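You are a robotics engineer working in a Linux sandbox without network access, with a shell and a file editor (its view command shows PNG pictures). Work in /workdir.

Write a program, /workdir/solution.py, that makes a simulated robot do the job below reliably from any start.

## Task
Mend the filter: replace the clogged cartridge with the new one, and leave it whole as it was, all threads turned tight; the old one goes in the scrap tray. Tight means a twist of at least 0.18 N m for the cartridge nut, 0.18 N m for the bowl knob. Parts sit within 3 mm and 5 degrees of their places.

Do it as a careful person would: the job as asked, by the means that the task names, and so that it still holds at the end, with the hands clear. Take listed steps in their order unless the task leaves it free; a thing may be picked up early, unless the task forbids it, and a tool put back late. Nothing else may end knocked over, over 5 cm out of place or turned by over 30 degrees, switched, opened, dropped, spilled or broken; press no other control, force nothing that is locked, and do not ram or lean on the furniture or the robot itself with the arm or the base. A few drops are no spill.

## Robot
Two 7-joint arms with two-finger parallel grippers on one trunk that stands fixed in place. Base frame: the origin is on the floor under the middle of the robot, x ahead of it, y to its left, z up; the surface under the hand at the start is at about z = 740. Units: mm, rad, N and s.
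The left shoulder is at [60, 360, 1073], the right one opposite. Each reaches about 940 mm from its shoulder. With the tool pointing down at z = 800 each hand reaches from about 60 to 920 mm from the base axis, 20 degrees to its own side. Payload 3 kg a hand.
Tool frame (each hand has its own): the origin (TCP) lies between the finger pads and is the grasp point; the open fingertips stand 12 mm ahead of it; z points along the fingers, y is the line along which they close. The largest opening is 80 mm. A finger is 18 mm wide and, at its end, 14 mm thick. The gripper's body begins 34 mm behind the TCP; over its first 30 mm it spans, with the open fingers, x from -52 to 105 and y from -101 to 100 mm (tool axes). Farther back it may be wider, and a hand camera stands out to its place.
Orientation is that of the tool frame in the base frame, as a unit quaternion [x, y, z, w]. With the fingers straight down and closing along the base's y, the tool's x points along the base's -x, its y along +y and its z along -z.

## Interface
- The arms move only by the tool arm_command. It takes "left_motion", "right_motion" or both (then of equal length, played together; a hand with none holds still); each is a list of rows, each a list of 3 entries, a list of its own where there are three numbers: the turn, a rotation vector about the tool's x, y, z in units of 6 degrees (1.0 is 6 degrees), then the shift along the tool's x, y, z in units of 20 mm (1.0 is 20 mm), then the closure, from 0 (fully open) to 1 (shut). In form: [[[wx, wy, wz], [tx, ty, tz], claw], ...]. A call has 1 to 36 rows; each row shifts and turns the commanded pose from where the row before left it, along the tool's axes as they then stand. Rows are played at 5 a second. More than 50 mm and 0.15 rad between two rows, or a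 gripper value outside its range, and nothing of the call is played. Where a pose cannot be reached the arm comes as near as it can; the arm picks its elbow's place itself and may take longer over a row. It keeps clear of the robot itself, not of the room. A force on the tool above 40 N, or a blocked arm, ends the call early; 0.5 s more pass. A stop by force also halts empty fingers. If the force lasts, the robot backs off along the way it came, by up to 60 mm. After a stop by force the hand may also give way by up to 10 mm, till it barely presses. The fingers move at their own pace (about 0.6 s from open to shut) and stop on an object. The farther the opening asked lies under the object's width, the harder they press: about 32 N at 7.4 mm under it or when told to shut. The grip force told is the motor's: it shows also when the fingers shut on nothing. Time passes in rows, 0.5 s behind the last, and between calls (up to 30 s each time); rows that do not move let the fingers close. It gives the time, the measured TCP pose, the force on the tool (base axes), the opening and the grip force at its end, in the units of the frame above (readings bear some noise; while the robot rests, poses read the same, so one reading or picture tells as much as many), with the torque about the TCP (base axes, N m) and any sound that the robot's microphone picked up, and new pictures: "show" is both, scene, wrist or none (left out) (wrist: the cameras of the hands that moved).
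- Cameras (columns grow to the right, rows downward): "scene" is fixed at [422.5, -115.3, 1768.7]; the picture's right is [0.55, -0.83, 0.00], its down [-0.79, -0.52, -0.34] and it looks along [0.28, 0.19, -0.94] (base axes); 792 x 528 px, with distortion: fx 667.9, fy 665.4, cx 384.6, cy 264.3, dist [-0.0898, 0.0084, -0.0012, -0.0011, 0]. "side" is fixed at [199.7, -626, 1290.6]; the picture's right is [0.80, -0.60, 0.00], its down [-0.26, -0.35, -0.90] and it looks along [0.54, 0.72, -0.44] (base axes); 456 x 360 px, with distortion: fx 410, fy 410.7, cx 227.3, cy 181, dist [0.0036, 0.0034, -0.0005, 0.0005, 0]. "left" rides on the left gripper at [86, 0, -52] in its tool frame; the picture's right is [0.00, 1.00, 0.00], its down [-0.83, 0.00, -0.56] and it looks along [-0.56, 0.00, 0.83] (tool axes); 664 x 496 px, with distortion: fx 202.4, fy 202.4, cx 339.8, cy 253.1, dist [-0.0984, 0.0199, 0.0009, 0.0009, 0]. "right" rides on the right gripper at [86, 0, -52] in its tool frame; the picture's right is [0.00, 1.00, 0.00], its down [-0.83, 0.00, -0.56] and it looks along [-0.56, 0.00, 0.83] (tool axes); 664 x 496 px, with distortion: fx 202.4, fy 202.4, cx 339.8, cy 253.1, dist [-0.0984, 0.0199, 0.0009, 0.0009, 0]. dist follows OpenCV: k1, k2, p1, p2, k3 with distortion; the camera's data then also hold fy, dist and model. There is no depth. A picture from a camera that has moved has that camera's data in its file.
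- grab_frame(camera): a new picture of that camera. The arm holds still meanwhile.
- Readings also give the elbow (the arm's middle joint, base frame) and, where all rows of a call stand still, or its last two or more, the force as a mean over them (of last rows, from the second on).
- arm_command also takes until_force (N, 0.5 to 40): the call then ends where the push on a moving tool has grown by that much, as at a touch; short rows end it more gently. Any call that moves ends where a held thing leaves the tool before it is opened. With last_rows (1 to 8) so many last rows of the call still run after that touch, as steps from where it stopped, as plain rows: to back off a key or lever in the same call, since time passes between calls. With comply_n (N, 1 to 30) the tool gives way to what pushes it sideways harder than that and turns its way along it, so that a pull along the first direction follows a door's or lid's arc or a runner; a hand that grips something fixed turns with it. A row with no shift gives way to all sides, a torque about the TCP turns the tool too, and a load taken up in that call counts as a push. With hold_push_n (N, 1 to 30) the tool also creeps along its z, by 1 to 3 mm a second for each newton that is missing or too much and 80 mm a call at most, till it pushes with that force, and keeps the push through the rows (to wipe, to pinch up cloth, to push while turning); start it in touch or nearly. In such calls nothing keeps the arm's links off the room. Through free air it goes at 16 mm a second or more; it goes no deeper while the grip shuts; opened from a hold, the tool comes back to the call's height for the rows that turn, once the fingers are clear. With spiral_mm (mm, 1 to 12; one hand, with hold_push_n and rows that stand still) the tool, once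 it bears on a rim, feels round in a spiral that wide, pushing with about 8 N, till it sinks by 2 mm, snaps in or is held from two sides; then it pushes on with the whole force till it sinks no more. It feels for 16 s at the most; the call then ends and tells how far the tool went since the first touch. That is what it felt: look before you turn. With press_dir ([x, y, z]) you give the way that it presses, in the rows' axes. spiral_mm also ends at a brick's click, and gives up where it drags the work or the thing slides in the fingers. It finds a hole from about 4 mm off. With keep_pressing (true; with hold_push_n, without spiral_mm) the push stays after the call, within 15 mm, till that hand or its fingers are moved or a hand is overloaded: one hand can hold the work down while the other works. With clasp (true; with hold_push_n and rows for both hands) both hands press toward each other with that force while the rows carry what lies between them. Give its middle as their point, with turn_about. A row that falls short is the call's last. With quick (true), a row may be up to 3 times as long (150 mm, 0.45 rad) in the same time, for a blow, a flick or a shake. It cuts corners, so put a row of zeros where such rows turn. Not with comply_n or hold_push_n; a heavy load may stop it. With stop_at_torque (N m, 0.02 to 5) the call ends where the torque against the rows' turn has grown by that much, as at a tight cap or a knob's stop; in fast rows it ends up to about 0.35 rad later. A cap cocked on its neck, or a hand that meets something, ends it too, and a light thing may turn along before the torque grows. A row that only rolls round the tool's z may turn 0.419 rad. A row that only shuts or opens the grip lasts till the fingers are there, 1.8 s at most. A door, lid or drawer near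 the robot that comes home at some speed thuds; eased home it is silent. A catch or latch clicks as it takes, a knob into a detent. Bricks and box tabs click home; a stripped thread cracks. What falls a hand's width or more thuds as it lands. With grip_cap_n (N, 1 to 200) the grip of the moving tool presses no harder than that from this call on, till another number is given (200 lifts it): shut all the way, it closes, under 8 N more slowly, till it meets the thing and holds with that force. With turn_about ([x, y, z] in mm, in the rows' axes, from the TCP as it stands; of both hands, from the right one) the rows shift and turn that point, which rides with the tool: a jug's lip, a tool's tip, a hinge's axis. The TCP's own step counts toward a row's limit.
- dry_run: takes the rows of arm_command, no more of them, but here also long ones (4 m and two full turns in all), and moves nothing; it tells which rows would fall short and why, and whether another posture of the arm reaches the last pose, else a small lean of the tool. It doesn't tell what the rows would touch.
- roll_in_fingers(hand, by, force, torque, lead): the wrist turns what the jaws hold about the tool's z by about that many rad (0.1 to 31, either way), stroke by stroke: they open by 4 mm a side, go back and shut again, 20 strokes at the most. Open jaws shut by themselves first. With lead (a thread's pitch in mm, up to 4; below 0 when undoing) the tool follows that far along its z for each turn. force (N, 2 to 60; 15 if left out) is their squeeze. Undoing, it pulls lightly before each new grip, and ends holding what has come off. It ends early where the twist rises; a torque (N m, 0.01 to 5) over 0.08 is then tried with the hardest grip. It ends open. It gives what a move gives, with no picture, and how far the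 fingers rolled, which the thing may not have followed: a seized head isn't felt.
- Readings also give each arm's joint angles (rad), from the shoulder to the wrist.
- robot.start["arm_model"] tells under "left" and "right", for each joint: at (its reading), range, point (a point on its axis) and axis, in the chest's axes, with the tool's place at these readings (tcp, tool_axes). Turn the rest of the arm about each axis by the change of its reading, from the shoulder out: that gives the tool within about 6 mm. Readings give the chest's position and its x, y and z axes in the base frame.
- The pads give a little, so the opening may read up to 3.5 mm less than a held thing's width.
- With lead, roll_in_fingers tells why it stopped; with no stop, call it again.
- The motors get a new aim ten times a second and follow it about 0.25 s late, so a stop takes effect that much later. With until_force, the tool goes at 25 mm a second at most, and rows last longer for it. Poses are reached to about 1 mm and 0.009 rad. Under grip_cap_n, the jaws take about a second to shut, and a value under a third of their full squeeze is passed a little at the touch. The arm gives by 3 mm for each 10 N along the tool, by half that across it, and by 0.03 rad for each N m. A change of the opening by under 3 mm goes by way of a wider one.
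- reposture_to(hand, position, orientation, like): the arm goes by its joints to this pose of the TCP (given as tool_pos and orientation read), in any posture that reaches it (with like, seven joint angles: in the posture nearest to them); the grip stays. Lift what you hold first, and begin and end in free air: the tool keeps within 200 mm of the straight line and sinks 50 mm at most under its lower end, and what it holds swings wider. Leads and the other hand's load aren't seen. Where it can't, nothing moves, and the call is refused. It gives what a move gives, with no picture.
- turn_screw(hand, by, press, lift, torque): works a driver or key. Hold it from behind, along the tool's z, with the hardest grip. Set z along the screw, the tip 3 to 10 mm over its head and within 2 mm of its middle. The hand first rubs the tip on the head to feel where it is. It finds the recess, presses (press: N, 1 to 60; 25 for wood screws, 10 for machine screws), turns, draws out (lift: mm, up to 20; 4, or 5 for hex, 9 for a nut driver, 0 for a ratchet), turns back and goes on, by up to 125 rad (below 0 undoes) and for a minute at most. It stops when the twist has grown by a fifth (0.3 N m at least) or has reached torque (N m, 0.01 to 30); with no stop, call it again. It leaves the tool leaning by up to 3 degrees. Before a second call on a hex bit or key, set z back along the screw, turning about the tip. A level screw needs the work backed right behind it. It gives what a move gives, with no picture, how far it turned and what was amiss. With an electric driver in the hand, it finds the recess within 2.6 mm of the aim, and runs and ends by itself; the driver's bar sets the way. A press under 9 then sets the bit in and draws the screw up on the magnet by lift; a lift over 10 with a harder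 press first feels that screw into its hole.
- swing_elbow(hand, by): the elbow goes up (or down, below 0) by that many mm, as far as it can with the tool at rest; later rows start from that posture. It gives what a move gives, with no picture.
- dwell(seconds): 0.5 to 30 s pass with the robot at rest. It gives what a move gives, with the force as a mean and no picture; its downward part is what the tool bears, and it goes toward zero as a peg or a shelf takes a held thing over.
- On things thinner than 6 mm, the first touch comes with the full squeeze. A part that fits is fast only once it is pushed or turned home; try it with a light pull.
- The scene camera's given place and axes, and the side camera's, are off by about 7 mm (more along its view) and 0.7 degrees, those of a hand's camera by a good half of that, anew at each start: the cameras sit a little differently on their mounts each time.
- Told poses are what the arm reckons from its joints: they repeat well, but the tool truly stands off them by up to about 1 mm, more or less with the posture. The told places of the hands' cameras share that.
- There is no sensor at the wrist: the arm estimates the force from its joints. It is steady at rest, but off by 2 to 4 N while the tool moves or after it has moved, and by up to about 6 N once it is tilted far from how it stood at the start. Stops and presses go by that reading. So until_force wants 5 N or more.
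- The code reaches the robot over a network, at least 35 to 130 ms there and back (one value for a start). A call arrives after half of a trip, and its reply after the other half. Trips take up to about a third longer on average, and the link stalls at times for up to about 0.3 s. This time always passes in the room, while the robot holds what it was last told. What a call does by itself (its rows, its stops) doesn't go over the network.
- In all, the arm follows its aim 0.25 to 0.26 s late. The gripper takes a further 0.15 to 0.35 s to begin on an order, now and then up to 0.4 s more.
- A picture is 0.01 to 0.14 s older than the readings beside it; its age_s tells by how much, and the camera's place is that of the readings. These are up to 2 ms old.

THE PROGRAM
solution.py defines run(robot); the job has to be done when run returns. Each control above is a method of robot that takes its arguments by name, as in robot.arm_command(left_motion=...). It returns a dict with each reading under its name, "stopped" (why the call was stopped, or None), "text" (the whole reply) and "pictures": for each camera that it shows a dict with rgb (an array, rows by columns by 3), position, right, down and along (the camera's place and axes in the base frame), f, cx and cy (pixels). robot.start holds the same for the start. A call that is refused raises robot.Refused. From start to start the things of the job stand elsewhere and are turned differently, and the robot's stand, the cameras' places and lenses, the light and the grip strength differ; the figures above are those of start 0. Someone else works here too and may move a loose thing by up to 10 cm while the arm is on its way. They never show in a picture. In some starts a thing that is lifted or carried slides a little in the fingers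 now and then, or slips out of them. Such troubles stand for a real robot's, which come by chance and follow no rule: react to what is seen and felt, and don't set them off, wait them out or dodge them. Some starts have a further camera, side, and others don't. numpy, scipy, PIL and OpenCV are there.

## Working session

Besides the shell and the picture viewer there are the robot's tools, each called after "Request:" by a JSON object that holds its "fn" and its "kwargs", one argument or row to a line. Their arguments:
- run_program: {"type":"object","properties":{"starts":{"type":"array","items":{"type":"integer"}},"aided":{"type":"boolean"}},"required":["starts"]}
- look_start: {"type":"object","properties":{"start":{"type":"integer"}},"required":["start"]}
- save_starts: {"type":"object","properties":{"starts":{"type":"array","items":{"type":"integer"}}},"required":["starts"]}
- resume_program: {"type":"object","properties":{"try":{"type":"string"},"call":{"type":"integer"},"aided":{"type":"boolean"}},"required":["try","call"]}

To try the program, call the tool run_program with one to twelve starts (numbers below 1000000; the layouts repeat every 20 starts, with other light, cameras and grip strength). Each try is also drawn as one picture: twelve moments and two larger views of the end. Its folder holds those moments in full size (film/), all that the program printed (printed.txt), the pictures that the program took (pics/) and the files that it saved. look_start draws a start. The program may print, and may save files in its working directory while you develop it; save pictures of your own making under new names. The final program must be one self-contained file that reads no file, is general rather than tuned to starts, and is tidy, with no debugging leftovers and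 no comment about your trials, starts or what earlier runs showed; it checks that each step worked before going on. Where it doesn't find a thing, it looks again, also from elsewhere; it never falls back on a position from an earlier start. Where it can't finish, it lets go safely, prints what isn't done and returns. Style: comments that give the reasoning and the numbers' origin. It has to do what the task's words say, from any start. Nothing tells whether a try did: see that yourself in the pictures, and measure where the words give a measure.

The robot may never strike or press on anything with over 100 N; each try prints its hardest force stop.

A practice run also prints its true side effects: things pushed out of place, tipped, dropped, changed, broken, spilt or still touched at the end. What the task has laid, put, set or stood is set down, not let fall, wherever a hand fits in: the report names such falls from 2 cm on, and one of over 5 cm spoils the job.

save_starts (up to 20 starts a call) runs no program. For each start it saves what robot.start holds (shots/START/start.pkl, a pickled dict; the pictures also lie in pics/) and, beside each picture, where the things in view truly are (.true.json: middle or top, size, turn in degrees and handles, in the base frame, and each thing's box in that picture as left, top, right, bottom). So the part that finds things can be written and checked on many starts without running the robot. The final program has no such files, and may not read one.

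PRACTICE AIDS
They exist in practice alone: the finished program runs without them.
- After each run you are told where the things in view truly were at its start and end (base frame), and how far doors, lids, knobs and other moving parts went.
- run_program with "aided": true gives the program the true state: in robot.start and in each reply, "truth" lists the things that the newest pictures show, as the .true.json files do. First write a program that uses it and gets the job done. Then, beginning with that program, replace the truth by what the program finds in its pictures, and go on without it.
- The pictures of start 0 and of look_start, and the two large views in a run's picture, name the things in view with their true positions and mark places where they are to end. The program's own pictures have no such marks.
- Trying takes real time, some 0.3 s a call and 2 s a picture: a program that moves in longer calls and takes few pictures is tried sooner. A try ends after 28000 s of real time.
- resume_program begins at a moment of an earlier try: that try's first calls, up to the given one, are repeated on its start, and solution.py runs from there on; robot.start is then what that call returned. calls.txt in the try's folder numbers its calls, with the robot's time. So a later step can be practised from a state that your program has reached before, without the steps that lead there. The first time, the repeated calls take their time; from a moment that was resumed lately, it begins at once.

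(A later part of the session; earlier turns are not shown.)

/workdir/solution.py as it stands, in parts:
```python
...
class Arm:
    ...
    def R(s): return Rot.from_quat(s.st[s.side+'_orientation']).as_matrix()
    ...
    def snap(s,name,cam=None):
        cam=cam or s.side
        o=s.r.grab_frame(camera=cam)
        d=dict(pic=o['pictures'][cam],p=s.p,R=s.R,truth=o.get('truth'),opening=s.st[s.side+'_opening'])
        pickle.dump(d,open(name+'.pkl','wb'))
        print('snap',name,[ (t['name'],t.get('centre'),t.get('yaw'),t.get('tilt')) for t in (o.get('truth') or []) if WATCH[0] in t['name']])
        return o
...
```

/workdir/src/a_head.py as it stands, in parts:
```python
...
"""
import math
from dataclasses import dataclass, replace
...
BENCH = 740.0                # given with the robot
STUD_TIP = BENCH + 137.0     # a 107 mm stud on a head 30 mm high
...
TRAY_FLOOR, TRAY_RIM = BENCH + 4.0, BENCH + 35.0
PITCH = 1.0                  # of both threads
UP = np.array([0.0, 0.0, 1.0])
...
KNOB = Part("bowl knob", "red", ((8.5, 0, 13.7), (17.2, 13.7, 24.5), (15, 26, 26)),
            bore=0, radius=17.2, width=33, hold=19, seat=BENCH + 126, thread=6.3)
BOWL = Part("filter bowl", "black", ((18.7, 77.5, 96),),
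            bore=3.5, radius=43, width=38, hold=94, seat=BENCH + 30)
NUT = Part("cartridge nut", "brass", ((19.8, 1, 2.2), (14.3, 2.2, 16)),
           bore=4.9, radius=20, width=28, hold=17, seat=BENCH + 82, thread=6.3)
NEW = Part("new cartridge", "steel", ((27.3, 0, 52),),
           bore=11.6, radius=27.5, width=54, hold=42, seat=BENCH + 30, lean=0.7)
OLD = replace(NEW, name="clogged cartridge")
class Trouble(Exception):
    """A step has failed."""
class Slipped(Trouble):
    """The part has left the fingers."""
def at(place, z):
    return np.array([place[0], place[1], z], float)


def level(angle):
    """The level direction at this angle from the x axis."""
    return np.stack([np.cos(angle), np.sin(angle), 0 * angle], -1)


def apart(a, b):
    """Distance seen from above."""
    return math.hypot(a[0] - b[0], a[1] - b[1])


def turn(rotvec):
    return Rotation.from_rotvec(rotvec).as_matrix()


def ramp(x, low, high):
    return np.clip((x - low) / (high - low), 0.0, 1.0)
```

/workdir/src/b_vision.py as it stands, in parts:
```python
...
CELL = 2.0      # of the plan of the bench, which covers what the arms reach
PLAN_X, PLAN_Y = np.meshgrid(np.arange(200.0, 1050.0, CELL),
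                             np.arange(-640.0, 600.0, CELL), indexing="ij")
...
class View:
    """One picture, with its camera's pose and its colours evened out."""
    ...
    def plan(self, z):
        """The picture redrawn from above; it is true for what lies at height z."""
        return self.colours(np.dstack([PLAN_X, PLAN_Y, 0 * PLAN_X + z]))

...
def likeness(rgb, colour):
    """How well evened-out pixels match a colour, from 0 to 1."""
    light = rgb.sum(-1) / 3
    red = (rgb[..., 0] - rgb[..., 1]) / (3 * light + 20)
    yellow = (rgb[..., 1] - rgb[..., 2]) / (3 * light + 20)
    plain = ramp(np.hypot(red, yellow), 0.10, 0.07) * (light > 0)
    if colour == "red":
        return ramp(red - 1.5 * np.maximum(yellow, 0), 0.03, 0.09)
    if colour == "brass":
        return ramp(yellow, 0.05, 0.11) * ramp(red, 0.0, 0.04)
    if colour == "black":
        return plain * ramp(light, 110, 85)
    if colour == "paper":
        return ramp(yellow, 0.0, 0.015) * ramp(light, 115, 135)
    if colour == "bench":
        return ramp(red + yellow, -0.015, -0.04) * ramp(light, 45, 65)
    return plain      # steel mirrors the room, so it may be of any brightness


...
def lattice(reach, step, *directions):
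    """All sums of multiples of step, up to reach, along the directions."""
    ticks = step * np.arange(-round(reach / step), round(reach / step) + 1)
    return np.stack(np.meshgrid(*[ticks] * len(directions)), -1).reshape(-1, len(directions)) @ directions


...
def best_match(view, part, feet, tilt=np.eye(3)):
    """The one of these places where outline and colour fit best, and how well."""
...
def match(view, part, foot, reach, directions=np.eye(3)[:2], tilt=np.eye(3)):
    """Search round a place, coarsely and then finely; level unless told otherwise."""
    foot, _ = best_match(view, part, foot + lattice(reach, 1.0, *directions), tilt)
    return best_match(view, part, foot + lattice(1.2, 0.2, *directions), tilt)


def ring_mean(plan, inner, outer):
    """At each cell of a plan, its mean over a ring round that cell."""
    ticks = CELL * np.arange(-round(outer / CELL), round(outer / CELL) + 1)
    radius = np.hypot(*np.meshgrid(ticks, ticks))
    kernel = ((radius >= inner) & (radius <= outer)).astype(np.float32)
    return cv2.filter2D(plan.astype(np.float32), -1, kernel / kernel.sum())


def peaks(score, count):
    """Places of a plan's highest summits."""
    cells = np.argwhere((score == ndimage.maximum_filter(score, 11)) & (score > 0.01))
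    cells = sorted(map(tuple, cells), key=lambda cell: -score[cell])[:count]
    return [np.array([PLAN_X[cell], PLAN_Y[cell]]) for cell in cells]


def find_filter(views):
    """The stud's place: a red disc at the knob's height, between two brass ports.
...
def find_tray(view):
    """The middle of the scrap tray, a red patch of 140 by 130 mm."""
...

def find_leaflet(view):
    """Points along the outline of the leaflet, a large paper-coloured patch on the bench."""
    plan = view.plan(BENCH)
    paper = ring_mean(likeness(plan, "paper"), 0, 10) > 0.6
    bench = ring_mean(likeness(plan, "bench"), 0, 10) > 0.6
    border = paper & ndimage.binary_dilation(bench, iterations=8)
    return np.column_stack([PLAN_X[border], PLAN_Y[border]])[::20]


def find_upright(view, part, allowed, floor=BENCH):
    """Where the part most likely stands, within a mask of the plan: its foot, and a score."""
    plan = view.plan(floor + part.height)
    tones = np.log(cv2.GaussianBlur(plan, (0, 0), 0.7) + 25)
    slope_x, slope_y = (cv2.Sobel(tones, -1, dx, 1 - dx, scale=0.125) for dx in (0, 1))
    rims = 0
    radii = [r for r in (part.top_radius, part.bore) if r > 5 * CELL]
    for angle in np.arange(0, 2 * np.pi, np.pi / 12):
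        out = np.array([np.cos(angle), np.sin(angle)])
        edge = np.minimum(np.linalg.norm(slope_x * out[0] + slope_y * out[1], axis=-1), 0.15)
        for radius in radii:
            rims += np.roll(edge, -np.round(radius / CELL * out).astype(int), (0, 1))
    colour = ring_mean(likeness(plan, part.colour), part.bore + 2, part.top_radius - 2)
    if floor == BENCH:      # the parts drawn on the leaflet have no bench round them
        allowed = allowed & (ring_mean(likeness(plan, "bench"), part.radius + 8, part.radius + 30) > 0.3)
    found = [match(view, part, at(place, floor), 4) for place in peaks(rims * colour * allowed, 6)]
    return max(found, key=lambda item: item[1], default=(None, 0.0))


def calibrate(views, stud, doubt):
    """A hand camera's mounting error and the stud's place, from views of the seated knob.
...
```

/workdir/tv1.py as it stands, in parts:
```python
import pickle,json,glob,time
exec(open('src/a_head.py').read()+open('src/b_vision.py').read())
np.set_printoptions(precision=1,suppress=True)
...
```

View /workdir/v/a.png

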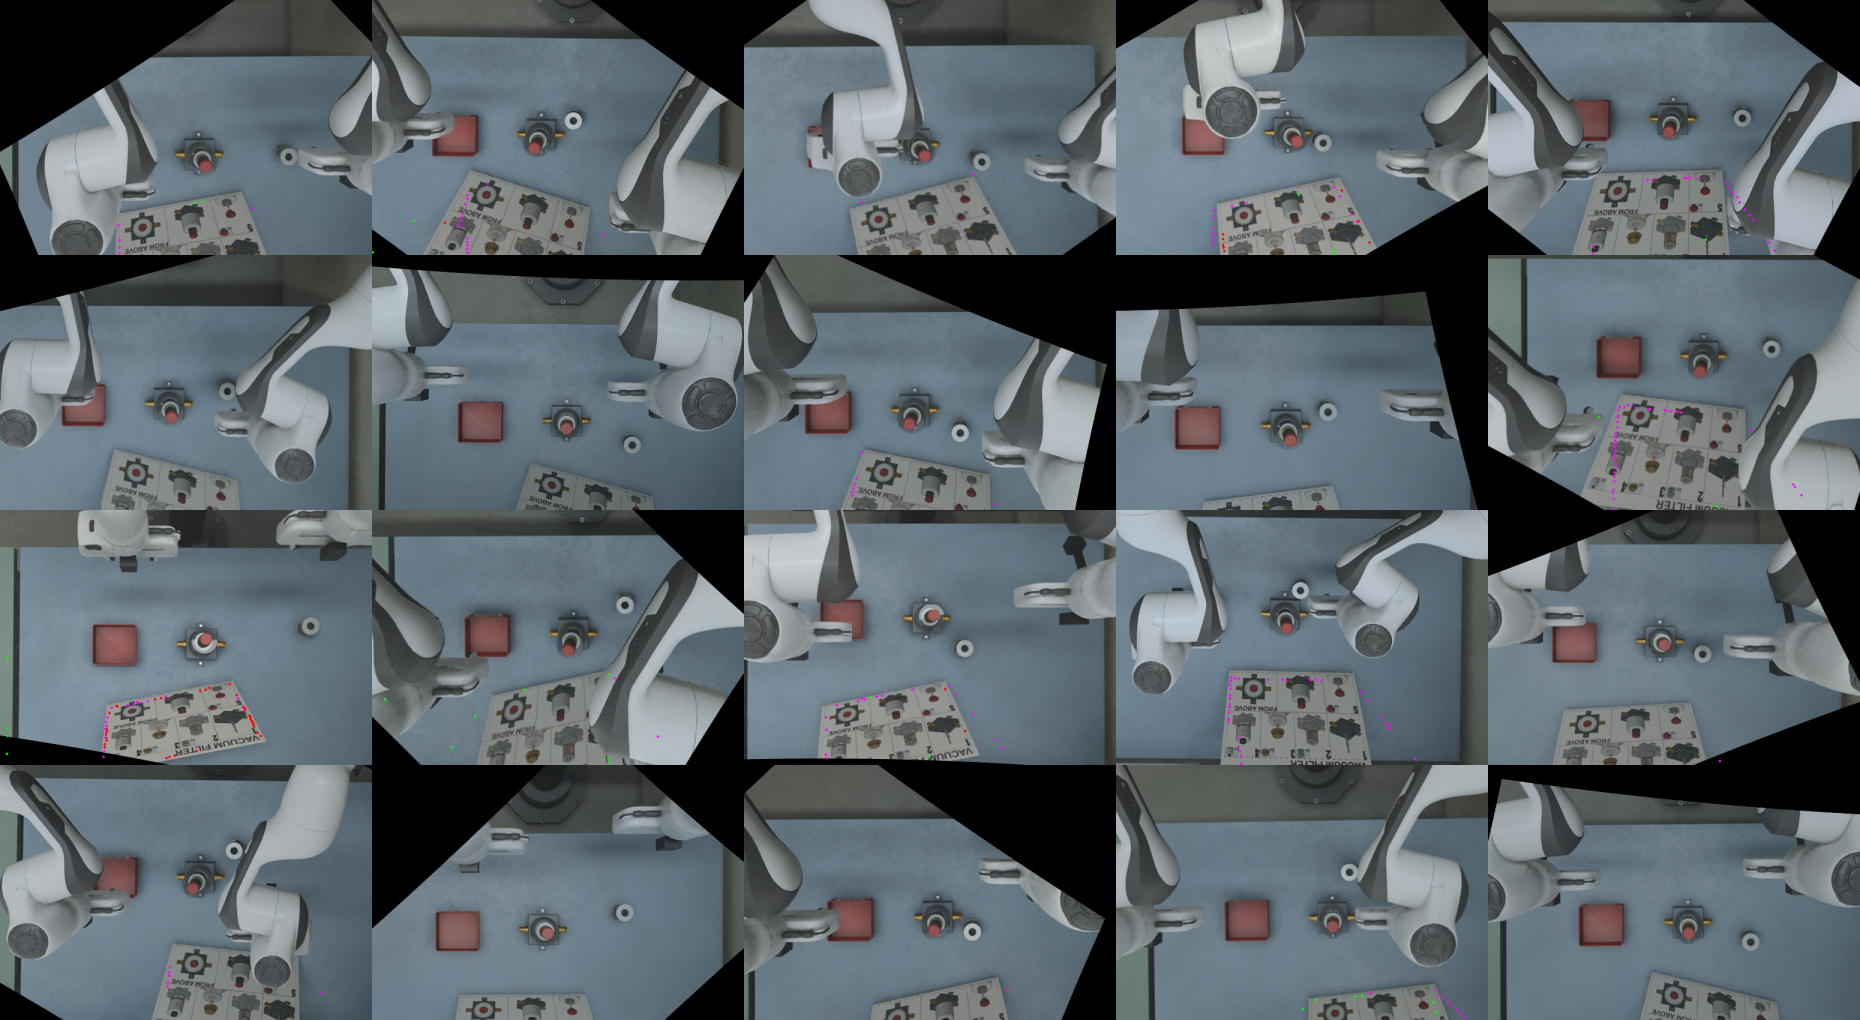

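```bash
cd /workdir; python3 - <<'EOF'
s=open('src/b_vision.py').read()
a=s.index('def find_leaflet'); b=s.index('def find_upright')
s=s[:a]+'''def bare_bench(views):
    """The cells of the plan where any of the views shows the bench itself."""
    return np.max([ring_mean(likeness(view.plan(BENCH), "bench"), 0, 6) for view in views], 0) > 0.5


'''+s[b:]
s=s.replace('''    if colour == "paper":
        return ramp(yellow, 0.0, 0.015) * ramp(light, 115, 135)
''','')
s=s.replace('''def peaks(''','''def distances(place):
    """A plan of the distance to a place."""
    return np.hypot(PLAN_X - place[0], PLAN_Y - place[1])


def depth_in(mask):
    """A plan of how far each cell lies inside a mask."""
    return CELL * ndimage.distance_transform_edt(mask)


def read(plan, x, y):
    """A plan's values at some places."""
    cells = [(x - PLAN_X[0, 0]) / CELL, (y - PLAN_Y[0, 0]) / CELL]
    return ndimage.map_coordinates(plan, cells, order=1, mode="nearest")


def peaks(''')
open('src/b_vision.py','w').write(s)
EOF
cat > src/c_motion.py <<'EOF'

# ---------------------------------------------------------------------- moving

OPEN = 80.0      # the largest opening
TOUCH = 7.0      # the least push that stands out from the arm's force estimate


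def facing(yaw, lean):
    """Tool axes: fingers down, leant so that the camera rises, and turned by yaw."""
    return Rotation.from_euler("ZY", [yaw, lean]).as_matrix() @ np.diag([-1.0, 1.0, -1.0])


class Hand:
    """One arm.  Its poses are (position, yaw, lean), with yaw counted through full turns."""

    def __init__(self, robot, side):
        self.robot, self.side = robot, side
        self.sign = 1 if side == "left" else -1
        self.shoulder = np.array([60.0, 360.0 * self.sign])
        self.mount = np.zeros(6)      # the camera's mounting error
        self.gap = OPEN
        self.part = None              # what the fingers hold,
        self.offset = np.zeros(3)     # and its foot in the tool's axes
        self.note(robot.start)

    def bearing(self, place):
        return math.atan2(place[1] - self.shoulder[1], place[0] - self.shoulder[0])

    def yaws(self, place):
        """The yaws that the last joint allows at a place, less a margin."""
        low, high = self.robot.start["arm_model"][self.side]["range"][6]
        return self.bearing(place) + self.sign * np.arange(low + 0.15, high - 0.1, 0.1)

    def note(self, reply, aim=None):
        """Take in a reply; aim is the pose that its rows led to, if all were played."""
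        self.position = np.array(reply[self.side + "_tool_pos"], float)
        self.axes = Rotation.from_quat(reply[self.side + "_orientation"]).as_matrix()
        self.opening = reply[self.side + "_opening"]
        self.twist = reply[self.side + "_moment"][2]
        # Rows count from the commanded pose, which is not told.  The arm sticks
        # within 1 mm of it, so the mean of aim and reading is the best guess.
        self.aim, self.aim_axes = self.position, self.axes
        if aim is not None:
            self.aim = (self.position + aim[0]) / 2
            self.aim_axes = Rotation.from_matrix([self.axes, aim[1]]).mean().as_matrix()
        wound = self.bearing(self.position) + self.sign * reply[self.side + "_joint angles"][6]
        self.yaw = wound + math.remainder(
            math.atan2(-self.aim_axes[0, 1], self.aim_axes[1, 1]) - wound, math.tau)
        self.lean = math.atan2(self.aim_axes[2, 0], -self.aim_axes[2, 2])
        if self.part and self.opening < self.part.width - 8:
            part, self.part = self.part, None
            raise Slipped(f"the {part.name} has slipped out of the fingers")

    @property
    def foot(self):
        """Of the held part."""
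        return self.position + self.axes @ self.offset

    def rows(self, poses, step, swing):
        """Rows that lead through the poses, each with the aim at its end."""
        position, axes, yaw, lean = self.aim, self.aim_axes, self.yaw, self.lean
        for pose in poses:
            count = math.ceil(max(np.linalg.norm(pose[0] - position) / step,
                                  math.hypot(pose[1] - yaw, pose[2] - lean) / swing, 1))
            roll = Rotation.from_matrix(facing(yaw, lean).T @ axes).as_rotvec()
            shift = (pose[0] - position) / count
            for share in np.arange(1, count + 1) / count:
                after = facing(yaw + share * (pose[1] - yaw), lean + share * (pose[2] - lean)) \
                    @ turn((1 - share) * roll)
                spin = Rotation.from_matrix(axes.T @ after).as_rotvec()
                row = [(spin / math.radians(6)).tolist(), (shift @ axes / 20).tolist(), 1 - self.gap / OPEN]
                position, axes = position + shift, after
                yield row, (position, axes)
            yaw, lean = pose[1:]

    def play(self, steps, **options):
        """Play rows; True if they were stopped."""
        for first in range(0, len(steps), 36):
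            rows, aims = zip(*steps[first:first + 36])
            reply = self.robot.arm_command(**{self.side + "_motion": list(rows)}, **options)
            short = "out of reach" in reply["text"]
            followed = not (short or reply["stopped"] or "hold_push_n" in options)
            self.note(reply, aims[-1] if followed else None)
            if short and not reply["stopped"]:
                raise Trouble(f"the {self.side} hand cannot reach {np.round(aims[-1][0])}")
            if reply["stopped"]:
                return True
        return False

    def still(self, count, **options):
        row = [[0, 0, 0], [0, 0, 0], 1 - self.gap / OPEN]
        return self.play([(row, (self.aim, self.aim_axes))] * count, **options)

    def go(self, *poses, step=30):
        """Through free air."""
        if self.play(list(self.rows(poses, step, 0.13))):
            raise Trouble(f"the {self.side} hand was stopped on its way")

    def feel(self, pose, step=3):
        """Slowly toward a pose; True if the hand touched something first."""
        return self.play(list(self.rows([pose], step, 0.05)), until_force=TOUCH)

    def rise(self, z, step=30):
        if self.position[2] < z - 1:
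            self.go((at(self.aim, z), self.yaw, self.lean), step=step)

    def reaches(self, *poses):
        rows = [row for row, _ in self.rows(poses, 150, 0.4)]
        return "fall short" not in self.robot.dry_run(**{self.side + "_motion": rows})["text"]

    def open(self, gap=OPEN):
        self.part, self.gap = None, min(gap, OPEN)
        self.still(1)

    def shut(self, part):
        """Close the fingers, and check by their opening that the part is between them."""
        self.gap = 0.0
        self.still(1)
        if abs(self.opening - part.width) > 3.5:      # the pads' give
            raise Trouble(f"the fingers closed to {self.opening} mm, not on the {part.name}")

    def roll(self, **options):
        """Turn a thread: how far the fingers rolled, and why they stopped."""
        reply = self.robot.roll_in_fingers(hand=self.side, **options)
        self.note(reply)
        why = reply["stopped"] or ""
        self.gap = 0.0 if "still held" in why else self.opening
        return float(re.search(r"fingers rolled: (\S+)", reply["text"]).group(1)), why

    def look(self):
        return View(self.robot.grab_frame(camera=self.side)["pictures"][self.side], self.mount)


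def hand_points(gap):
    """Points on the fingers, the gripper's body with its camera, and the wrist (tool axes)."""
    fingers = [(x, side * (gap / 2 + thick), z) for x in (-9, 9) for side in (-1, 1)
               for thick, z in ((0, 12), (14, 12), (30, -20))]
    body = [(x, y, z) for x in np.linspace(-52, 105, 7) for y in np.linspace(-101, 101, 9)
            for z in (-34, -100) if x < 55 or abs(y) < 55]
    wrist = 130 * level(np.arange(0, math.tau, 0.5)) - 207 * UP
    return np.concatenate([fingers, body, wrist])

EOF
cat > src/d_job.py <<'EOF'

# --------------------------------------------------------------------- the job

OVER = KNOB.seat + KNOB.height + 10      # what is higher clears all that stands on the bench
PALM_CLEAR = STUD_TIP - 34 + 1           # lowest TCP of an upright hand over the stud
TIGHT = 0.18                             # from the task
FIRM = 0.33                              # aimed at, as the wrist's twist reads 0.07 N m off
TRIES = 6


class Job:
    def __init__(self, robot):
        self.robot = robot
        self.left, self.right = Hand(robot, "left"), Hand(robot, "right")
        self.stud = self.tray = None
        self.feet = {}          # where each part stands that is not held
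        self.bare = None        # plan of the distance to the nearest thing or edge
        self.room = None        # plan of the distance to the leaflet and the walls

    # ---- looking

    def scene(self):
        return View(self.robot.grab_frame(camera="scene")["pictures"]["scene"])

    def survey(self):
        """Find the filter, the tray and the new cartridge; failing that, look from elsewhere."""
        views = [View(self.robot.start["pictures"][name]) for name in ("left", "right", "scene")]
        for x, y in ((360, 350), (480, 200), (520, 380)):
            for hand in (self.left, self.right):
                hand.go((np.array([x, y * hand.sign, BENCH + 300]), 0, 0))
            views += [self.left.look(), self.right.look(), self.scene()]
            self.stud = find_filter(views)
            self.tray = next((tray for tray in map(find_tray, views[::-1]) if tray is not None), None)
            if self.stud is None or self.tray is None:
                continue
            new, score = max((find_upright(view, NEW, distances(self.stud) > 70) for view in views[-3:]),
                             key=lambda item: item[1])
            if score > 0.6:
                break
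        else:
            raise Trouble("the filter, the tray and the new cartridge were not all found")
        self.feet = {NEW: new}
        self.bare = depth_in(bare_bench(views))
        # What covers the bench more widely than the tray does is the leaflet or a wall.
        self.room = depth_in(depth_in(self.bare < 10) < 100) - 90

    def measure_filter(self):
        """Find the stud to a fraction of a millimetre, and each camera's mounting with it."""
        hand, grip = self.right, KNOB.seat + KNOB.hold
        self.travel(hand, (at(self.stud, grip + 100), 0, 0))
        views = [hand.look()]
        _, self.stud = calibrate(views, self.stud, 15)
        side = hand.bearing(self.stud) - 1.5
        for yaw, z in ((side + math.pi, grip + 30), (side, grip + 30), (0, grip + 5)):
            hand.go((at(self.stud, grip + 30), yaw, 0), (at(self.stud, z), yaw, 0))
            views.append(hand.look())
        hand.mount, self.stud = calibrate(views, self.stud, 6)
        self.feet.update({part: at(self.stud, part.seat) for part in (OLD, NUT, BOWL, KNOB)})
        # The left hand sees the knob as it will later see the cartridge.
        hand = self.left
        self.rest(self.right)
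        yaw = self.stance(hand, OLD, self.feet[OLD])
        views = []
        for back, z in ((70, grip + 50), (0, grip + 90), (0, grip + 15)):
            self.travel(hand, (at(self.stud, z) + back * level(yaw), yaw, NEW.lean))
            views.append(hand.look())
        hand.mount, _ = calibrate(views, self.stud, 0.01)

    def on_stud(self, part):
        return part in self.feet and apart(self.feet[part], self.stud) < 12

    def height_on_stud(self, hand, part):
        """Look whether the part sits on the stud: the height of its foot, or None."""
        span = part.thread / 2 + 4
        foot, score = match(hand.look(), part, at(self.stud, part.seat + part.thread / 2), span, UP[None])
        log("on stud", part.name, foot[2] - part.seat, score)
        return foot[2] if score > 0.45 else None

    def locate(self, hand, part):
        """Look for a loose part round where it last stood: someone may have moved it."""
        last = self.feet[part]
        foot, score = find_upright(hand.look(), part, (distances(last) < 130) & (distances(self.stud) > 55))
        log("locate", part.name, foot, score)
        if score < 0.55:
            raise Trouble(f"the {part.name} is not where it stood")
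        self.feet[part] = foot
        return apart(foot, last)

    def check_hold(self, hand):
        """Look whether the held part has slid, and allow for it; gives its tilt."""
        part, view = hand.part, hand.look()
        ways = np.array([level(hand.yaw), UP])      # the pads leave it no other
        fits = []
        for pitch in (-0.3, -0.2, -0.12, -0.06, -0.03, 0, 0.03, 0.06, 0.12, 0.2, 0.3):
            tilt = turn(pitch * hand.axes[:, 1])
            foot, score = match(view, part, hand.position + tilt @ hand.axes @ hand.offset, 8, ways, tilt)
            fits.append((score, pitch, foot))
        score, pitch, foot = max(fits, key=lambda fit: fit[0])
        same = best_match(view, part, hand.foot + lattice(0.6, 0.3, *np.eye(3)))[1]
        log("hold", part.name, "same", same, "fit", score, pitch, foot - hand.foot, foot)
        if same > 0.88 * score:
            return 0.0
        hand.offset = (foot - hand.position) @ hand.axes
        return pitch

    # ---- finding room

    def crowding(self, part, pose):
        """How much a hand about to grip the part comes within 20 mm of other things."""
        x, y, z = (pose[0] + hand_points(min(OPEN, part.width + 26)) @ facing(*pose[1:]).T).T
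        columns = [(self.stud, 88, NEW.seat + 8), (self.tray, 92, TRAY_RIM)]
        if apart(pose[0], self.stud) > 12:
            columns.append((self.stud, 12, STUD_TIP))
        columns += [(foot, other.radius, foot[2] + other.height) for other, foot in self.feet.items()
                    if other is not part and apart(foot, pose[0]) > 12]
        gaps = [np.maximum(np.hypot(x - place[0], y - place[1]) - radius, z - top)
                for place, radius, top in columns]
        # The leaflet leans back by 1 in 2, and the bench's front edge is no wall.
        gaps.append(read(self.room, np.maximum(x - 0.45 * (z - BENCH), self.stud[0] - 150), y))
        return np.maximum(20 - np.array(gaps), 0).max(1).sum()

    def stance(self, hand, part, foot):
        """The yaw in which the hand reaches a part at this place and has the most room."""
        tcp, easy = foot + part.hold * UP, 0.0
        if part.lean:
            # Far out the fingers point away from the shoulder.  Near by the wrist
            # cannot bend so far, and they point across instead.
            across = np.clip((760 - apart(foot, hand.shoulder)) / 130, 0, 1.3)
            easy = hand.bearing(foot) + math.pi - hand.sign * across

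        def cost(yaw):
            return abs(math.remainder(yaw - easy, math.tau)) + self.crowding(part, (tcp, yaw, part.lean)) / 6

        high = at(tcp, OVER + part.hold)
        for yaw in sorted(hand.yaws(foot), key=cost):
            # The last pose overdoes the grip's, so that the joints keep some play.
            if hand.reaches((at(hand.aim, max(hand.aim[2], high[2])), hand.yaw, hand.lean),
                            (high, yaw, part.lean), (tcp - 10 * UP, yaw - 0.08, 1.1 * part.lean),
                            (tcp, yaw + 0.08, part.lean)):
                log("stance", hand.side, part.name, yaw, easy, cost(yaw))
                return yaw
        raise Trouble(f"the {hand.side} hand cannot reach the {part.name}")

    def free_spot(self, part):
        """A place for a part on the bench: near the filter, with room for the hand round it."""
        room = [self.bare - part.radius - 45, distances(self.stud) - 135 - part.radius,
                distances(self.tray) - 125 - part.radius, self.stud[0] - PLAN_X,
                680 - distances(self.right.shoulder), distances(self.right.shoulder) - 330]
        for other, foot in self.feet.items():
            if other is not part and not self.on_stud(other):
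                tall = max(part.height, other.height) > 40      # in the way of the gripper's body
                room.append(distances(foot) - (155 if tall else 95))
        cost = distances(self.stud - [0, 60]) + 20 * np.maximum(-np.min(room, 0), 0)
        return np.array([PLAN_X.flat[cost.argmin()], PLAN_Y.flat[cost.argmin()], BENCH])

    # ---- handling

    def travel(self, hand, pose):
        """Up, across and down to a pose, with the other hand out of the way."""
        self.rest(self.left if hand is self.right else self.right)
        clear = OVER + (hand.position[2] - hand.foot[2] if hand.part else 16)
        if apart(hand.position, pose[0]) < 15 and abs(hand.yaw - pose[1]) + abs(hand.lean - pose[2]) < 0.1:
            return hand.go(pose)
        hand.rise(clear)
        return hand.go((at(pose[0], max(clear, pose[0][2])), *pose[1:]), pose)

    def rest(self, hand):
        """Draw a hand back to before its shoulder."""
        place = np.array([360.0, 350.0 * hand.sign, BENCH + 300])
        if apart(hand.position, place) > 20:
            hand.rise(OVER + 30)
            hand.go((place, np.clip(hand.yaw, -1.2, 1.2), 0), (place, 0, 0))

    def carrying(self, hand, foot, yaw):
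        """The pose that puts the held part's foot at a place."""
        return foot - facing(yaw, hand.part.lean) @ hand.offset, yaw, hand.part.lean

    def reach_down(self, hand, part, yaw):
        """Bring the open fingers from above to either side of a part."""
        foot = self.feet[part]
        grip = foot + part.hold * UP
        if self.on_stud(part) and not part.lean:
            grip[2] = max(grip[2], PALM_CLEAR)
        if hand.feel((grip, yaw, part.lean), step=5) and hand.position[2] > grip[2] + 3:
            raise Trouble(f"the fingers met something on the way to the {part.name}")

    def hover(self, hand, part, yaw, over=22):
        """Bring the open hand over a part, where its camera sees it well."""
        hand.gap = min(OPEN, part.width + 26)
        self.travel(hand, (self.feet[part] + (part.height + over) * UP, yaw, part.lean))

    def grip(self, hand, part):
        """Shut the fingers on a standing part, and see where it is in them."""
        hand.shut(part)
        foot = self.feet.pop(part)
        seen, score = match(hand.look(), part, at(hand.position, foot[2]), 5)
        log("grip", part.name, seen, seen - foot, score)
        hand.part, hand.offset = part, (seen - hand.position) @ hand.axes

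    def pick_up(self, hand, part):
        """Take a part that stands on the bench."""
        yaw = self.stance(hand, part, self.feet[part])
        self.hover(hand, part, yaw, over=150)
        for _ in range(TRIES):
            moved = self.locate(hand, part)
            if moved > 15:
                yaw = self.stance(hand, part, self.feet[part])
            elif hand.position[2] < BENCH + part.height + 30:
                break
            self.hover(hand, part, yaw)
        self.reach_down(hand, part, yaw)
        self.grip(hand, part)
        hand.rise(hand.position[2] + 20, step=10)

    def lower(self, hand, foot, yaw):
        """Lower the held part till it bears, at most to 4 mm under a place."""
        goal = self.carrying(hand, foot - 4 * UP, yaw)
        touched = hand.feel(goal)
        # The force estimate can feign a touch; a true one comes again at once.
        while touched and hand.foot[2] > foot[2] + 2.5:
            before = hand.position[2]
            touched = hand.feel(goal)
            if hand.position[2] > before - 1.5:
                break
        log("lower", hand.part.name, touched, hand.foot - foot)
        return touched

    def let_go(self, hand, foot):
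        part = hand.part
        hand.open(part.width + 26)
        self.feet[part] = foot
        hand.rise(foot[2] + part.height + 22, step=15)

    def set_down(self, hand, spot):
        """Stand the held part on the bench or in the tray."""
        part = hand.part
        yaw = self.stance(hand, part, spot)
        self.travel(hand, self.carrying(hand, spot + 25 * UP, yaw))
        self.check_hold(hand)
        if not self.lower(hand, spot, yaw) and not self.lower(hand, spot - 8 * UP, yaw):
            raise Trouble(f"the {part.name} finds nothing to stand on")
        self.let_go(hand, at(hand.foot, spot[2]))

    def unscrew(self, hand, part):
        """Undo a thread, two turns at a time, till the part is held free of it."""
        for _ in range(8):
            self.reach_down(hand, part, hand.yaw)
            rolled, why = hand.roll(by=-2 * math.tau, force=30, torque=0.7, lead=-PITCH)
            if "still held" in why:
                return
            risen = self.feet[part][2] - part.seat - rolled / math.tau * PITCH
            self.feet[part] = at(self.stud, part.seat + min(risen, part.thread))
        raise Trouble(f"the {part.name} does not come off its thread")

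    def lift_off(self, hand, part):
        """Take the topmost part off the stud."""
        yaw = self.stance(hand, part, self.feet[part])
        self.hover(hand, part, yaw)
        z = self.height_on_stud(hand, part)
        if z is None:
            raise Trouble(f"the {part.name} is not on the stud")
        if part.thread:
            self.unscrew(hand, part)
            # Rest it on the thread's start, where its height is known, and grip it anew.
            self.feet[part] = at(self.stud, part.seat + part.thread)
            hand.feel((self.feet[part] + (part.hold - 3) * UP, hand.yaw, 0), step=2)
            hand.open(part.width + 26)
            hand.go((at(self.stud, hand.position[2] + 4), yaw, 0))
        self.reach_down(hand, part, yaw)
        self.grip(hand, part)
        hand.rise(hand.position[2] + 10, step=2.5)
        hand.rise(hand.position[2] + OVER - hand.foot[2], step=12)

    def slip_on(self, hand):
        """Lower the held part over the stud, on to its seat or the start of its thread."""
        part = hand.part
        home = at(self.stud, part.seat + part.thread)
        yaw = self.stance(hand, part, home)
        self.travel(hand, self.carrying(hand, at(home, OVER), yaw))
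        if abs(self.check_hold(hand)) > 0.1:
            raise Trouble(f"the {part.name} has tilted in the fingers")
        for _ in range(3):
            hand.go(self.carrying(hand, at(home, STUD_TIP + 12), yaw))
            self.lower(hand, home, yaw)
            if hand.foot[2] > home[2] + 2.5:
                hand.still(2, hold_push_n=8, spiral_mm=4, press_dir=(-UP @ hand.axes).tolist())
                self.lower(hand, at(hand.foot, home[2]), yaw)
            self.check_hold(hand)
            if hand.foot[2] < home[2] + 2.5:
                return self.let_go(hand, home)
            hand.rise(hand.position[2] + STUD_TIP + 12 - hand.foot[2], step=8)
        raise Trouble(f"the {part.name} does not go down over the stud")

    def screw_on(self, hand, part):
        """Run a part down its thread and turn it tight."""
        turns, why = 0.0, ""
        while not why and turns < part.thread / PITCH + 3:
            self.reach_down(hand, part, hand.yaw)
            rolled, why = hand.roll(by=2.5 * math.tau, force=25, torque=0.3, lead=PITCH)
            turns += rolled / math.tau
            self.feet[part] = at(self.stud, part.seat + max(part.thread - turns * PITCH, 0))
        log("turns", part.name, turns, why)
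        self.feet[part] = at(self.stud, part.seat)
        yaw = hand.bearing(self.stud)
        self.hover(hand, part, yaw)
        z = self.height_on_stud(hand, part)
        if z is None or z > part.seat + 2:
            raise Trouble(f"the {part.name} has not run down to its seat")
        # Stepwise, since the twist reads true only at rest.  The flats slip by
        # every 0.5 rad, so a longer turn would bring no more.
        self.reach_down(hand, part, yaw)
        slack = hand.twist
        hand.shut(part)
        slack, twists = (slack + hand.twist) / 2, [0.0, 0.0]
        while len(twists) < 18 and np.mean(twists[-2:]) < FIRM:
            hand.go((hand.aim, hand.yaw - 0.04, 0))
            twists.append(hand.twist - slack)
        log("twists", part.name, np.round(twists, 2))
        hand.open(part.width + 26)
        hand.rise(part.seat + part.height + 22)
        if np.convolve(twists, [0.5, 0.5]).max() < TIGHT:
            raise Trouble(f"the {part.name} does not get tight")

    # ---- the steps

    def take_off(self, part):
        self.lift_off(self.right, part)
        self.set_down(self.right, self.free_spot(part))
        self.locate(self.right, part)

    def scrap(self):
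        hand = self.right
        self.lift_off(hand, OLD)
        tray = find_tray(hand.look())
        log("tray from stud", tray, self.tray)
        yaw = self.stance(hand, OLD, at(self.tray, TRAY_FLOOR))
        self.travel(hand, (at(self.tray, OVER + OLD.hold) + 100 * level(yaw), yaw, OLD.lean))
        tray = find_tray(hand.look())
        log("tray", tray, self.tray)
        if tray is not None:
            self.tray = tray
        self.set_down(hand, at(self.tray, TRAY_FLOOR))

    def put_on(self, hand, part):
        self.rest(self.left if hand is self.right else self.right)
        self.pick_up(hand, part)
        self.slip_on(hand)
        self.height_on_stud(hand, part)
        if part.thread:
            self.screw_on(hand, part)


def run(robot):
    job = Job(robot)
    try:
        job.survey()
        job.measure_filter()
        log("stud", job.stud, job.right.mount, job.left.mount)
        for part in (KNOB, BOWL, NUT):
            job.take_off(part)
        job.scrap()
        job.put_on(job.left, NEW)
        for part in (NUT, BOWL, KNOB):
            job.put_on(job.right, part)
        job.rest(job.right)
    except Trouble as trouble:
        print("NOT DONE:", trouble)
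        for hand in (job.left, job.right):
            hand.look()
            job.rest(hand)
        job.scene(), job.left.look(), job.right.look()
EOF
sed -i 's/^import math$/import math\nimport re/' src/a_head.py
cat > src/z_dev.py <<'EOF'


# ================================================================= DEV ONLY
import time as _time, traceback as _tb
np.set_printoptions(precision=2, suppress=True, linewidth=200)
def log(*a):
    print("   ##", *[round(float(x), 2) if isinstance(x, (float, np.floating)) else x for x in a])

class _Spy:
    def __init__(s, robot):
        s._r = robot; s.start = robot.start; s.Refused = robot.Refused; s._seen = {}; s._n = 0
        s._truth(robot.start, None)
    def _truth(s, o, tcp):
        out = []
        for t in o.get("truth") or []:
            if "centre" not in t: continue
            key = (tuple(t["centre"]), t.get("tilt"), t.get("yaw"))
            if s._seen.get(t["name"]) != key:
                s._seen[t["name"]] = key
                rel = "" if tcp is None or np.linalg.norm(np.array(t["centre"]) - tcp) > 70 else " rel " + str(np.round(np.array(t["centre"]) - tcp, 1).tolist())
                out.append(f"{t['name']} {t['centre']} yaw {t.get('yaw')} tilt {t.get('tilt')}{rel}")
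        if out: print("        T:", " ; ".join(out))
    def __getattr__(s, name):
        f = getattr(s._r, name)
        def call(**k):
            o = f(**k); s._n += 1
            side = k.get("hand") or ("left" if "left_motion" in k else "right")
            opts = {a: (len(b) if a.endswith("motion") else round(b, 2) if isinstance(b, float) else b) for a, b in k.items() if a != "press_dir"}
            ex = " | ".join(l for l in o["text"].split("\n") if not l.startswith(("left_", "right_", "chest", "clock", "truth", "left joints", "right joints")))
            ex = ex.replace("; the commanded pose now lies on the row's line, as far along as the tool got", "").replace("the force on the tool changed by as much as was asked", "TOUCH")
            tcp = None
            if side + "_tool_pos" in o:
                g = lambda q: o[side + "_" + q]
                tcp = np.array(g("tool_pos")); R = Rotation.from_quat(g("orientation")).as_matrix()
                print(f"{s._n} [{o['clock']}] {name[:4]} {list(opts.values())} {side[0]} p", g("tool_pos"), "yl %.2f %.3f" % (math.atan2(-R[0, 1], R[1, 1]), math.atan2(R[2, 0], -R[2, 2])),
                      "F", g("wrist_force"), "Mz", g("moment")[2], "op", g("opening"), g("grasp_force"), "q67", g("joint angles")[5:], ex[:300])
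            elif name == "dry_run":
                if "short" in ex: print(s._n, "dry", ex[:170])
            else:
                print(s._n, name, list(k.values()))
            s._truth(o, tcp)
            return o
        return call

_run = run
def run(robot):
    t = _time.process_time()
    try:
        _run(_Spy(robot))
    except Exception:
        print("CRASH", _tb.format_exc())
    print("cpu", _time.process_time() - t)
EOF
cat > build.sh <<'EOF'
#!/bin/bash
cd /workdir; cat src/a_head.py src/b_vision.py src/c_motion.py src/d_job.py src/z_dev.py > solution.py; python3 -m pyflakes solution.py 2>/dev/null; python3 -c "import solution"
EOF
chmod +x build.sh; ./build.sh
```

```text
(no output)
```

Request:
{"fn": "run_program", "kwargs": {
  "starts": [0,1],
  "aided": true
}}

```text
start 0: the program ran to its end; ended at 920 s after 210 calls; force stops 0; side effects: none; picture: runs/012_start0/film.png
truly, at the start (base frame, mm): new cartridge middle [702.0, 300.0, 766.0], turned 88.0 degrees; filter bowl middle [700.0, 20.0, 818.0], turned -90.0 degrees; cartridge nut middle [700.0, 20.0, 830.0], turned -90.0 degrees; bowl knob middle [700.0, 20.0, 879.0], turned -90.0 degrees; clogged cartridge middle [700.0, 20.0, 796.0], turned -90.0 degrees; scrap tray top [705.0, -260.0, 744.0], turned -90.0 degrees; scrap tray middle [705.0, -260.0, 757.0], turned -90.0 degrees; filter leaflet middle [957.0, -31.0, 873.0], turned -80.0 degrees
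truly, at the end (base frame, mm): new cartridge middle [700.0, 20.0, 796.0], turned 66.0 degrees; filter bowl middle [529.0, -36.0, 788.0], turned -92.0 degrees; cartridge nut middle [700.0, 20.0, 830.0], turned -127.0 degrees; bowl knob middle [656.0, -125.0, 753.0], turned -114.0 degrees; clogged cartridge middle [707.0, -252.0, 770.0], turned -44.0 degrees; scrap tray top [705.0, -260.0, 744.0], turned -90.0 degrees
 op 28.4 32.1 q67 [0.951, 0.129] 
189 [900.5] arm_ [1] r p [699.8, 19.9, 843.8] yl 0.38 0.004 F [-0.5, 1.2, 0.2] Mz 0.05 op 28.4 32.0 q67 [0.951, 0.166] 
190 [901.4] arm_ [1] r p [699.8, 19.9, 843.8] yl 0.34 0.004 F [-0.6, 0.4, 0.6] Mz -0.06 op 28.4 31.7 q67 [0.949, 0.201] 
191 [902.3] arm_ [1] r p [699.9, 20.0, 843.8] yl 0.30 -0.004 F [0.3, 0.1, 0.4] Mz -0.1 op 28.3 31.3 q67 [0.939, 0.237] 
192 [903.1] arm_ [1] r p [699.9, 20.0, 843.8] yl 0.26 -0.004 F [0.2, 0.2, 1.8] Mz -0.2 op 28.1 32.0 q67 [0.939, 0.279] 
193 [904.0] arm_ [1] r p [699.9, 20.0, 843.8] yl 0.22 -0.004 F [0.6, 1.6, 2.8] Mz -0.1 op 27.9 31.7 q67 [0.939, 0.314] 
194 [904.8] arm_ [1] r p [699.8, 20.0, 843.8] yl 0.18 0.004 F [-0.1, 2.3, 0.5] Mz 0.06 op 27.7 32.3 q67 [0.949, 0.353] 
195 [905.6] arm_ [1] r p [699.8, 20.0, 843.8] yl 0.15 0.004 F [-0.3, 1.5, 1.0] Mz 0.14 op 27.7 32.2 q67 [0.949, 0.382] 
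196 [906.5] arm_ [1] r p [699.8, 20.0, 843.8] yl 0.11 0.004 F [-0.3, 0.7, 1.4] Mz 0.17 op 27.9 32.2 q67 [0.949, 0.414] 
197 [907.3] arm_ [1] r p [699.8, 20.1, 843.9] yl 0.07 -0.004 F [1.5, 1.4, 0.6] Mz 0.24 op 28.0 32.2 q67 [0.937, 0.45] 
198 [908.2] arm_ [1] r p [699.8, 20.1, 843.9] yl 0.03 -0.004 F [1.9, 0.7, 1.1] Mz 0.13 op 28.1 32.4 q67 [0.937, 0.492] 
199 [909.0] arm_ [1] r p [699.7, 20.1, 843.9] yl -0.02 0.002 F [0.8, 1.1, 0.6] Mz 0.15 op 28.3 31.4 q67 [0.949, 0.532] 
200 [909.9] arm_ [1] r p [699.7, 20.1, 843.9] yl -0.06 0.002 F [1.2, 0.4, -0.8] Mz 0.11 op 28.4 31.7 q67 [0.949, 0.565] 
        T: cartridge nut [700.0, 20.0, 830.0] yaw -127.0 tilt 0 rel [0.3, -0.1, -13.9]
201 [910.7] arm_ [1] r p [699.7, 20.1, 843.9] yl -0.09 0.002 F [0.4, 0.8, 0.6] Mz 0.09 op 28.4 32.2 q67 [0.948, 0.599] 
   ## twists cartridge nut [ 0.    0.    0.19  0.14 -0.05  0.   -0.11 -0.15 -0.25 -0.15  0.01  0.09  0.12  0.19  0.08  0.1   0.06  0.04]
202 [912.0] arm_ [1] r p [699.7, 20.1, 843.9] yl -0.10 0.002 F [0.8, 0.8, 0.7] Mz -0.1 op 54.5 0.0 q67 [0.949, 0.607] 
203 [912.8] arm_ [1] r p [699.8, 20.6, 859.1] yl -0.10 0.004 F [0.5, 0.7, -1.1] Mz -0.14 op 54.5 0.1 q67 [0.974, 0.609] 
NOT DONE: the cartridge nut does not get tight
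204 grab_frame ['left']
205 grab_frame ['right']
206 [914.4] arm_ [3] r p [699.0, 20.0, 932.0] yl -0.10 0.000 F [-0.4, -0.6, -0.7] Mz -0.13 op 54.5 0.1 q67 [1.084, 0.613] 
207 [919.0] arm_ [19] r p [358.6, -350.5, 1039.2] yl -0.01 -0.002 F [0.7, -0.6, -0.5] Mz -0.16 op 54.5 0.0 q67 [1.103, 0.23] 
208 grab_frame ['scene']
209 grab_frame ['left']
210 grab_frame ['right']
cpu 7.862760713999999

start 1: the program ran to its end; ended at 634 s after 158 calls; force stops 0; side effects: none; picture: runs/012_start1/film.png
truly, at the start (base frame, mm): new cartridge middle [595.0, 28.0, 766.0], turned -88.0 degrees; filter bowl middle [650.0, -80.0, 818.0], turned -90.0 degrees; cartridge nut middle [650.0, -80.0, 830.0], turned -90.0 degrees; bowl knob middle [650.0, -80.0, 879.0], turned -90.0 degrees; clogged cartridge middle [650.0, -80.0, 796.0], turned -90.0 degrees; scrap tray top [655.0, -360.0, 744.0], turned -90.0 degrees; scrap tray middle [655.0, -360.0, 757.0], turned -90.0 degrees
truly, at the end (base frame, mm): new cartridge middle [650.0, -79.0, 796.0], turned -93.0 degrees; filter bowl middle [474.0, -114.0, 788.0], turned -92.0 degrees; cartridge nut middle [504.0, -202.0, 748.0], turned 150.0 degrees; bowl knob middle [591.0, -219.0, 753.0], turned -98.0 degrees; clogged cartridge middle [657.0, -358.0, 770.0], turned -115.0 degrees; scrap tray top [655.0, -360.0, 744.0], turned -90.0 degrees; scrap tray middle [655.0, -360.0, 757.0], turned -90.0 degrees
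0.0, -79.0, 813.0] yaw -93.0 tilt 0 rel [0.3, -0.6, -16.4]
135 [601.4] arm_ [6, 7.0] l p [649.3, -78.3, 812.3] yl 2.15 0.700 F [-2.4, 2.0, -2.9] Mz 0.31 op 53.6 44.7 q67 [-0.003, -2.698] 
        T: new cartridge [650.0, -79.0, 796.0] yaw -93.0 tilt 0 rel [0.7, -0.7, -16.3]
   ## lower new cartridge False [-0.78  1.66 -3.2 ]
136 grab_frame ['left']
   ## hold new cartridge same 0.78 fit 0.78 0 [ 0.11 -0.17  0.6 ] [649.05 -78.13 767.4 ]
137 [602.8] arm_ [1] l p [649.4, -78.3, 812.4] yl 2.15 0.700 F [-2.7, 1.9, -3.3] Mz 0.25 op 79.8 0.0 q67 [-0.003, -2.698] 
138 [604.0] arm_ [3] l p [649.1, -78.4, 843.8] yl 2.15 0.699 F [-3.3, 1.0, -2.2] Mz 0.31 op 79.8 0.0 q67 [0.049, -2.749] 
139 grab_frame ['left']
   ## on stud new cartridge -0.6 0.8
140 [606.1] arm_ [3] l p [648.8, -78.1, 931.4] yl 2.15 0.700 F [-2.3, 2.0, -2.6] Mz 0.2 op 79.8 0.0 q67 [0.19, -2.878] 
141 [613.5] arm_ [34] l p [360.9, 351.1, 1038.8] yl -0.00 -0.006 F [0.7, 1.4, -0.5] Mz -0.04 op 79.8 0.1 q67 [1.169, -0.356] 
   ## stance right cartridge nut -0.6 0.0 1.76
143 [615.9] arm_ [9] r p [510.3, -267.2, 906.3] yl -0.60 0.001 F [-1.5, 2.7, 0.8] Mz 0.24 op 53.9 0.0 q67 [0.593, 0.803] 
144 grab_frame ['right']
   ## locate cartridge nut [ 509.8 -268.2  740. ] 0.91
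145 [617.9] arm_ [5] r p [510.5, -267.6, 778.8] yl -0.60 -0.005 F [-0.6, 3.2, 2.5] Mz 0.16 op 53.9 0.0 q67 [0.251, 0.761] 
        T: cartridge nut [504.0, -202.0, 748.0] yaw 150.0 tilt 0
146 grab_frame ['right']
   ## locate cartridge nut [ 504.  -203.2  740. ] 0.87
   ## stance right cartridge nut 2.04 0.0 7.18
148 [619.9] arm_ [5] r p [509.9, -268.2, 918.5] yl -0.60 -0.005 F [-0.5, 2.6, 1.1] Mz -0.01 op 53.9 0.0 q67 [0.613, 0.803] 
149 [625.7] arm_ [26] r p [504.7, -202.9, 777.6] yl 2.04 0.001 F [-1.8, 2.0, 1.1] Mz 0.25 op 53.9 0.0 q67 [0.283, -1.696] 
150 grab_frame ['right']
   ## locate cartridge nut [ 504.2 -202.4  740. ] 0.71
151 [627.3] arm_ [5, 7.0] r p [504.8, -202.6, 771.0] yl 2.04 0.000 F [-1.6, 1.1, 2.0] Mz 0.15 op 53.9 0.0 q67 [0.269, -1.696] stopped in row 4 (right hand): TOUCH
NOT DONE: the fingers met something on the way to the cartridge nut
152 grab_frame ['left']
153 grab_frame ['right']
154 [629.3] arm_ [6] r p [503.2, -203.7, 932.1] yl 2.04 -0.004 F [-0.8, 2.4, 1.9] Mz -0.04 op 53.9 0.3 q67 [0.665, -1.705] 
155 [633.5] arm_ [18] r p [359.4, -350.1, 1038.3] yl -0.01 -0.002 F [-0.3, 0.8, 0.8] Mz 0.13 op 53.9 0.1 q67 [1.091, -0.11] 
156 grab_frame ['scene']
157 grab_frame ['left']
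158 grab_frame ['right']
cpu 6.8958388
```

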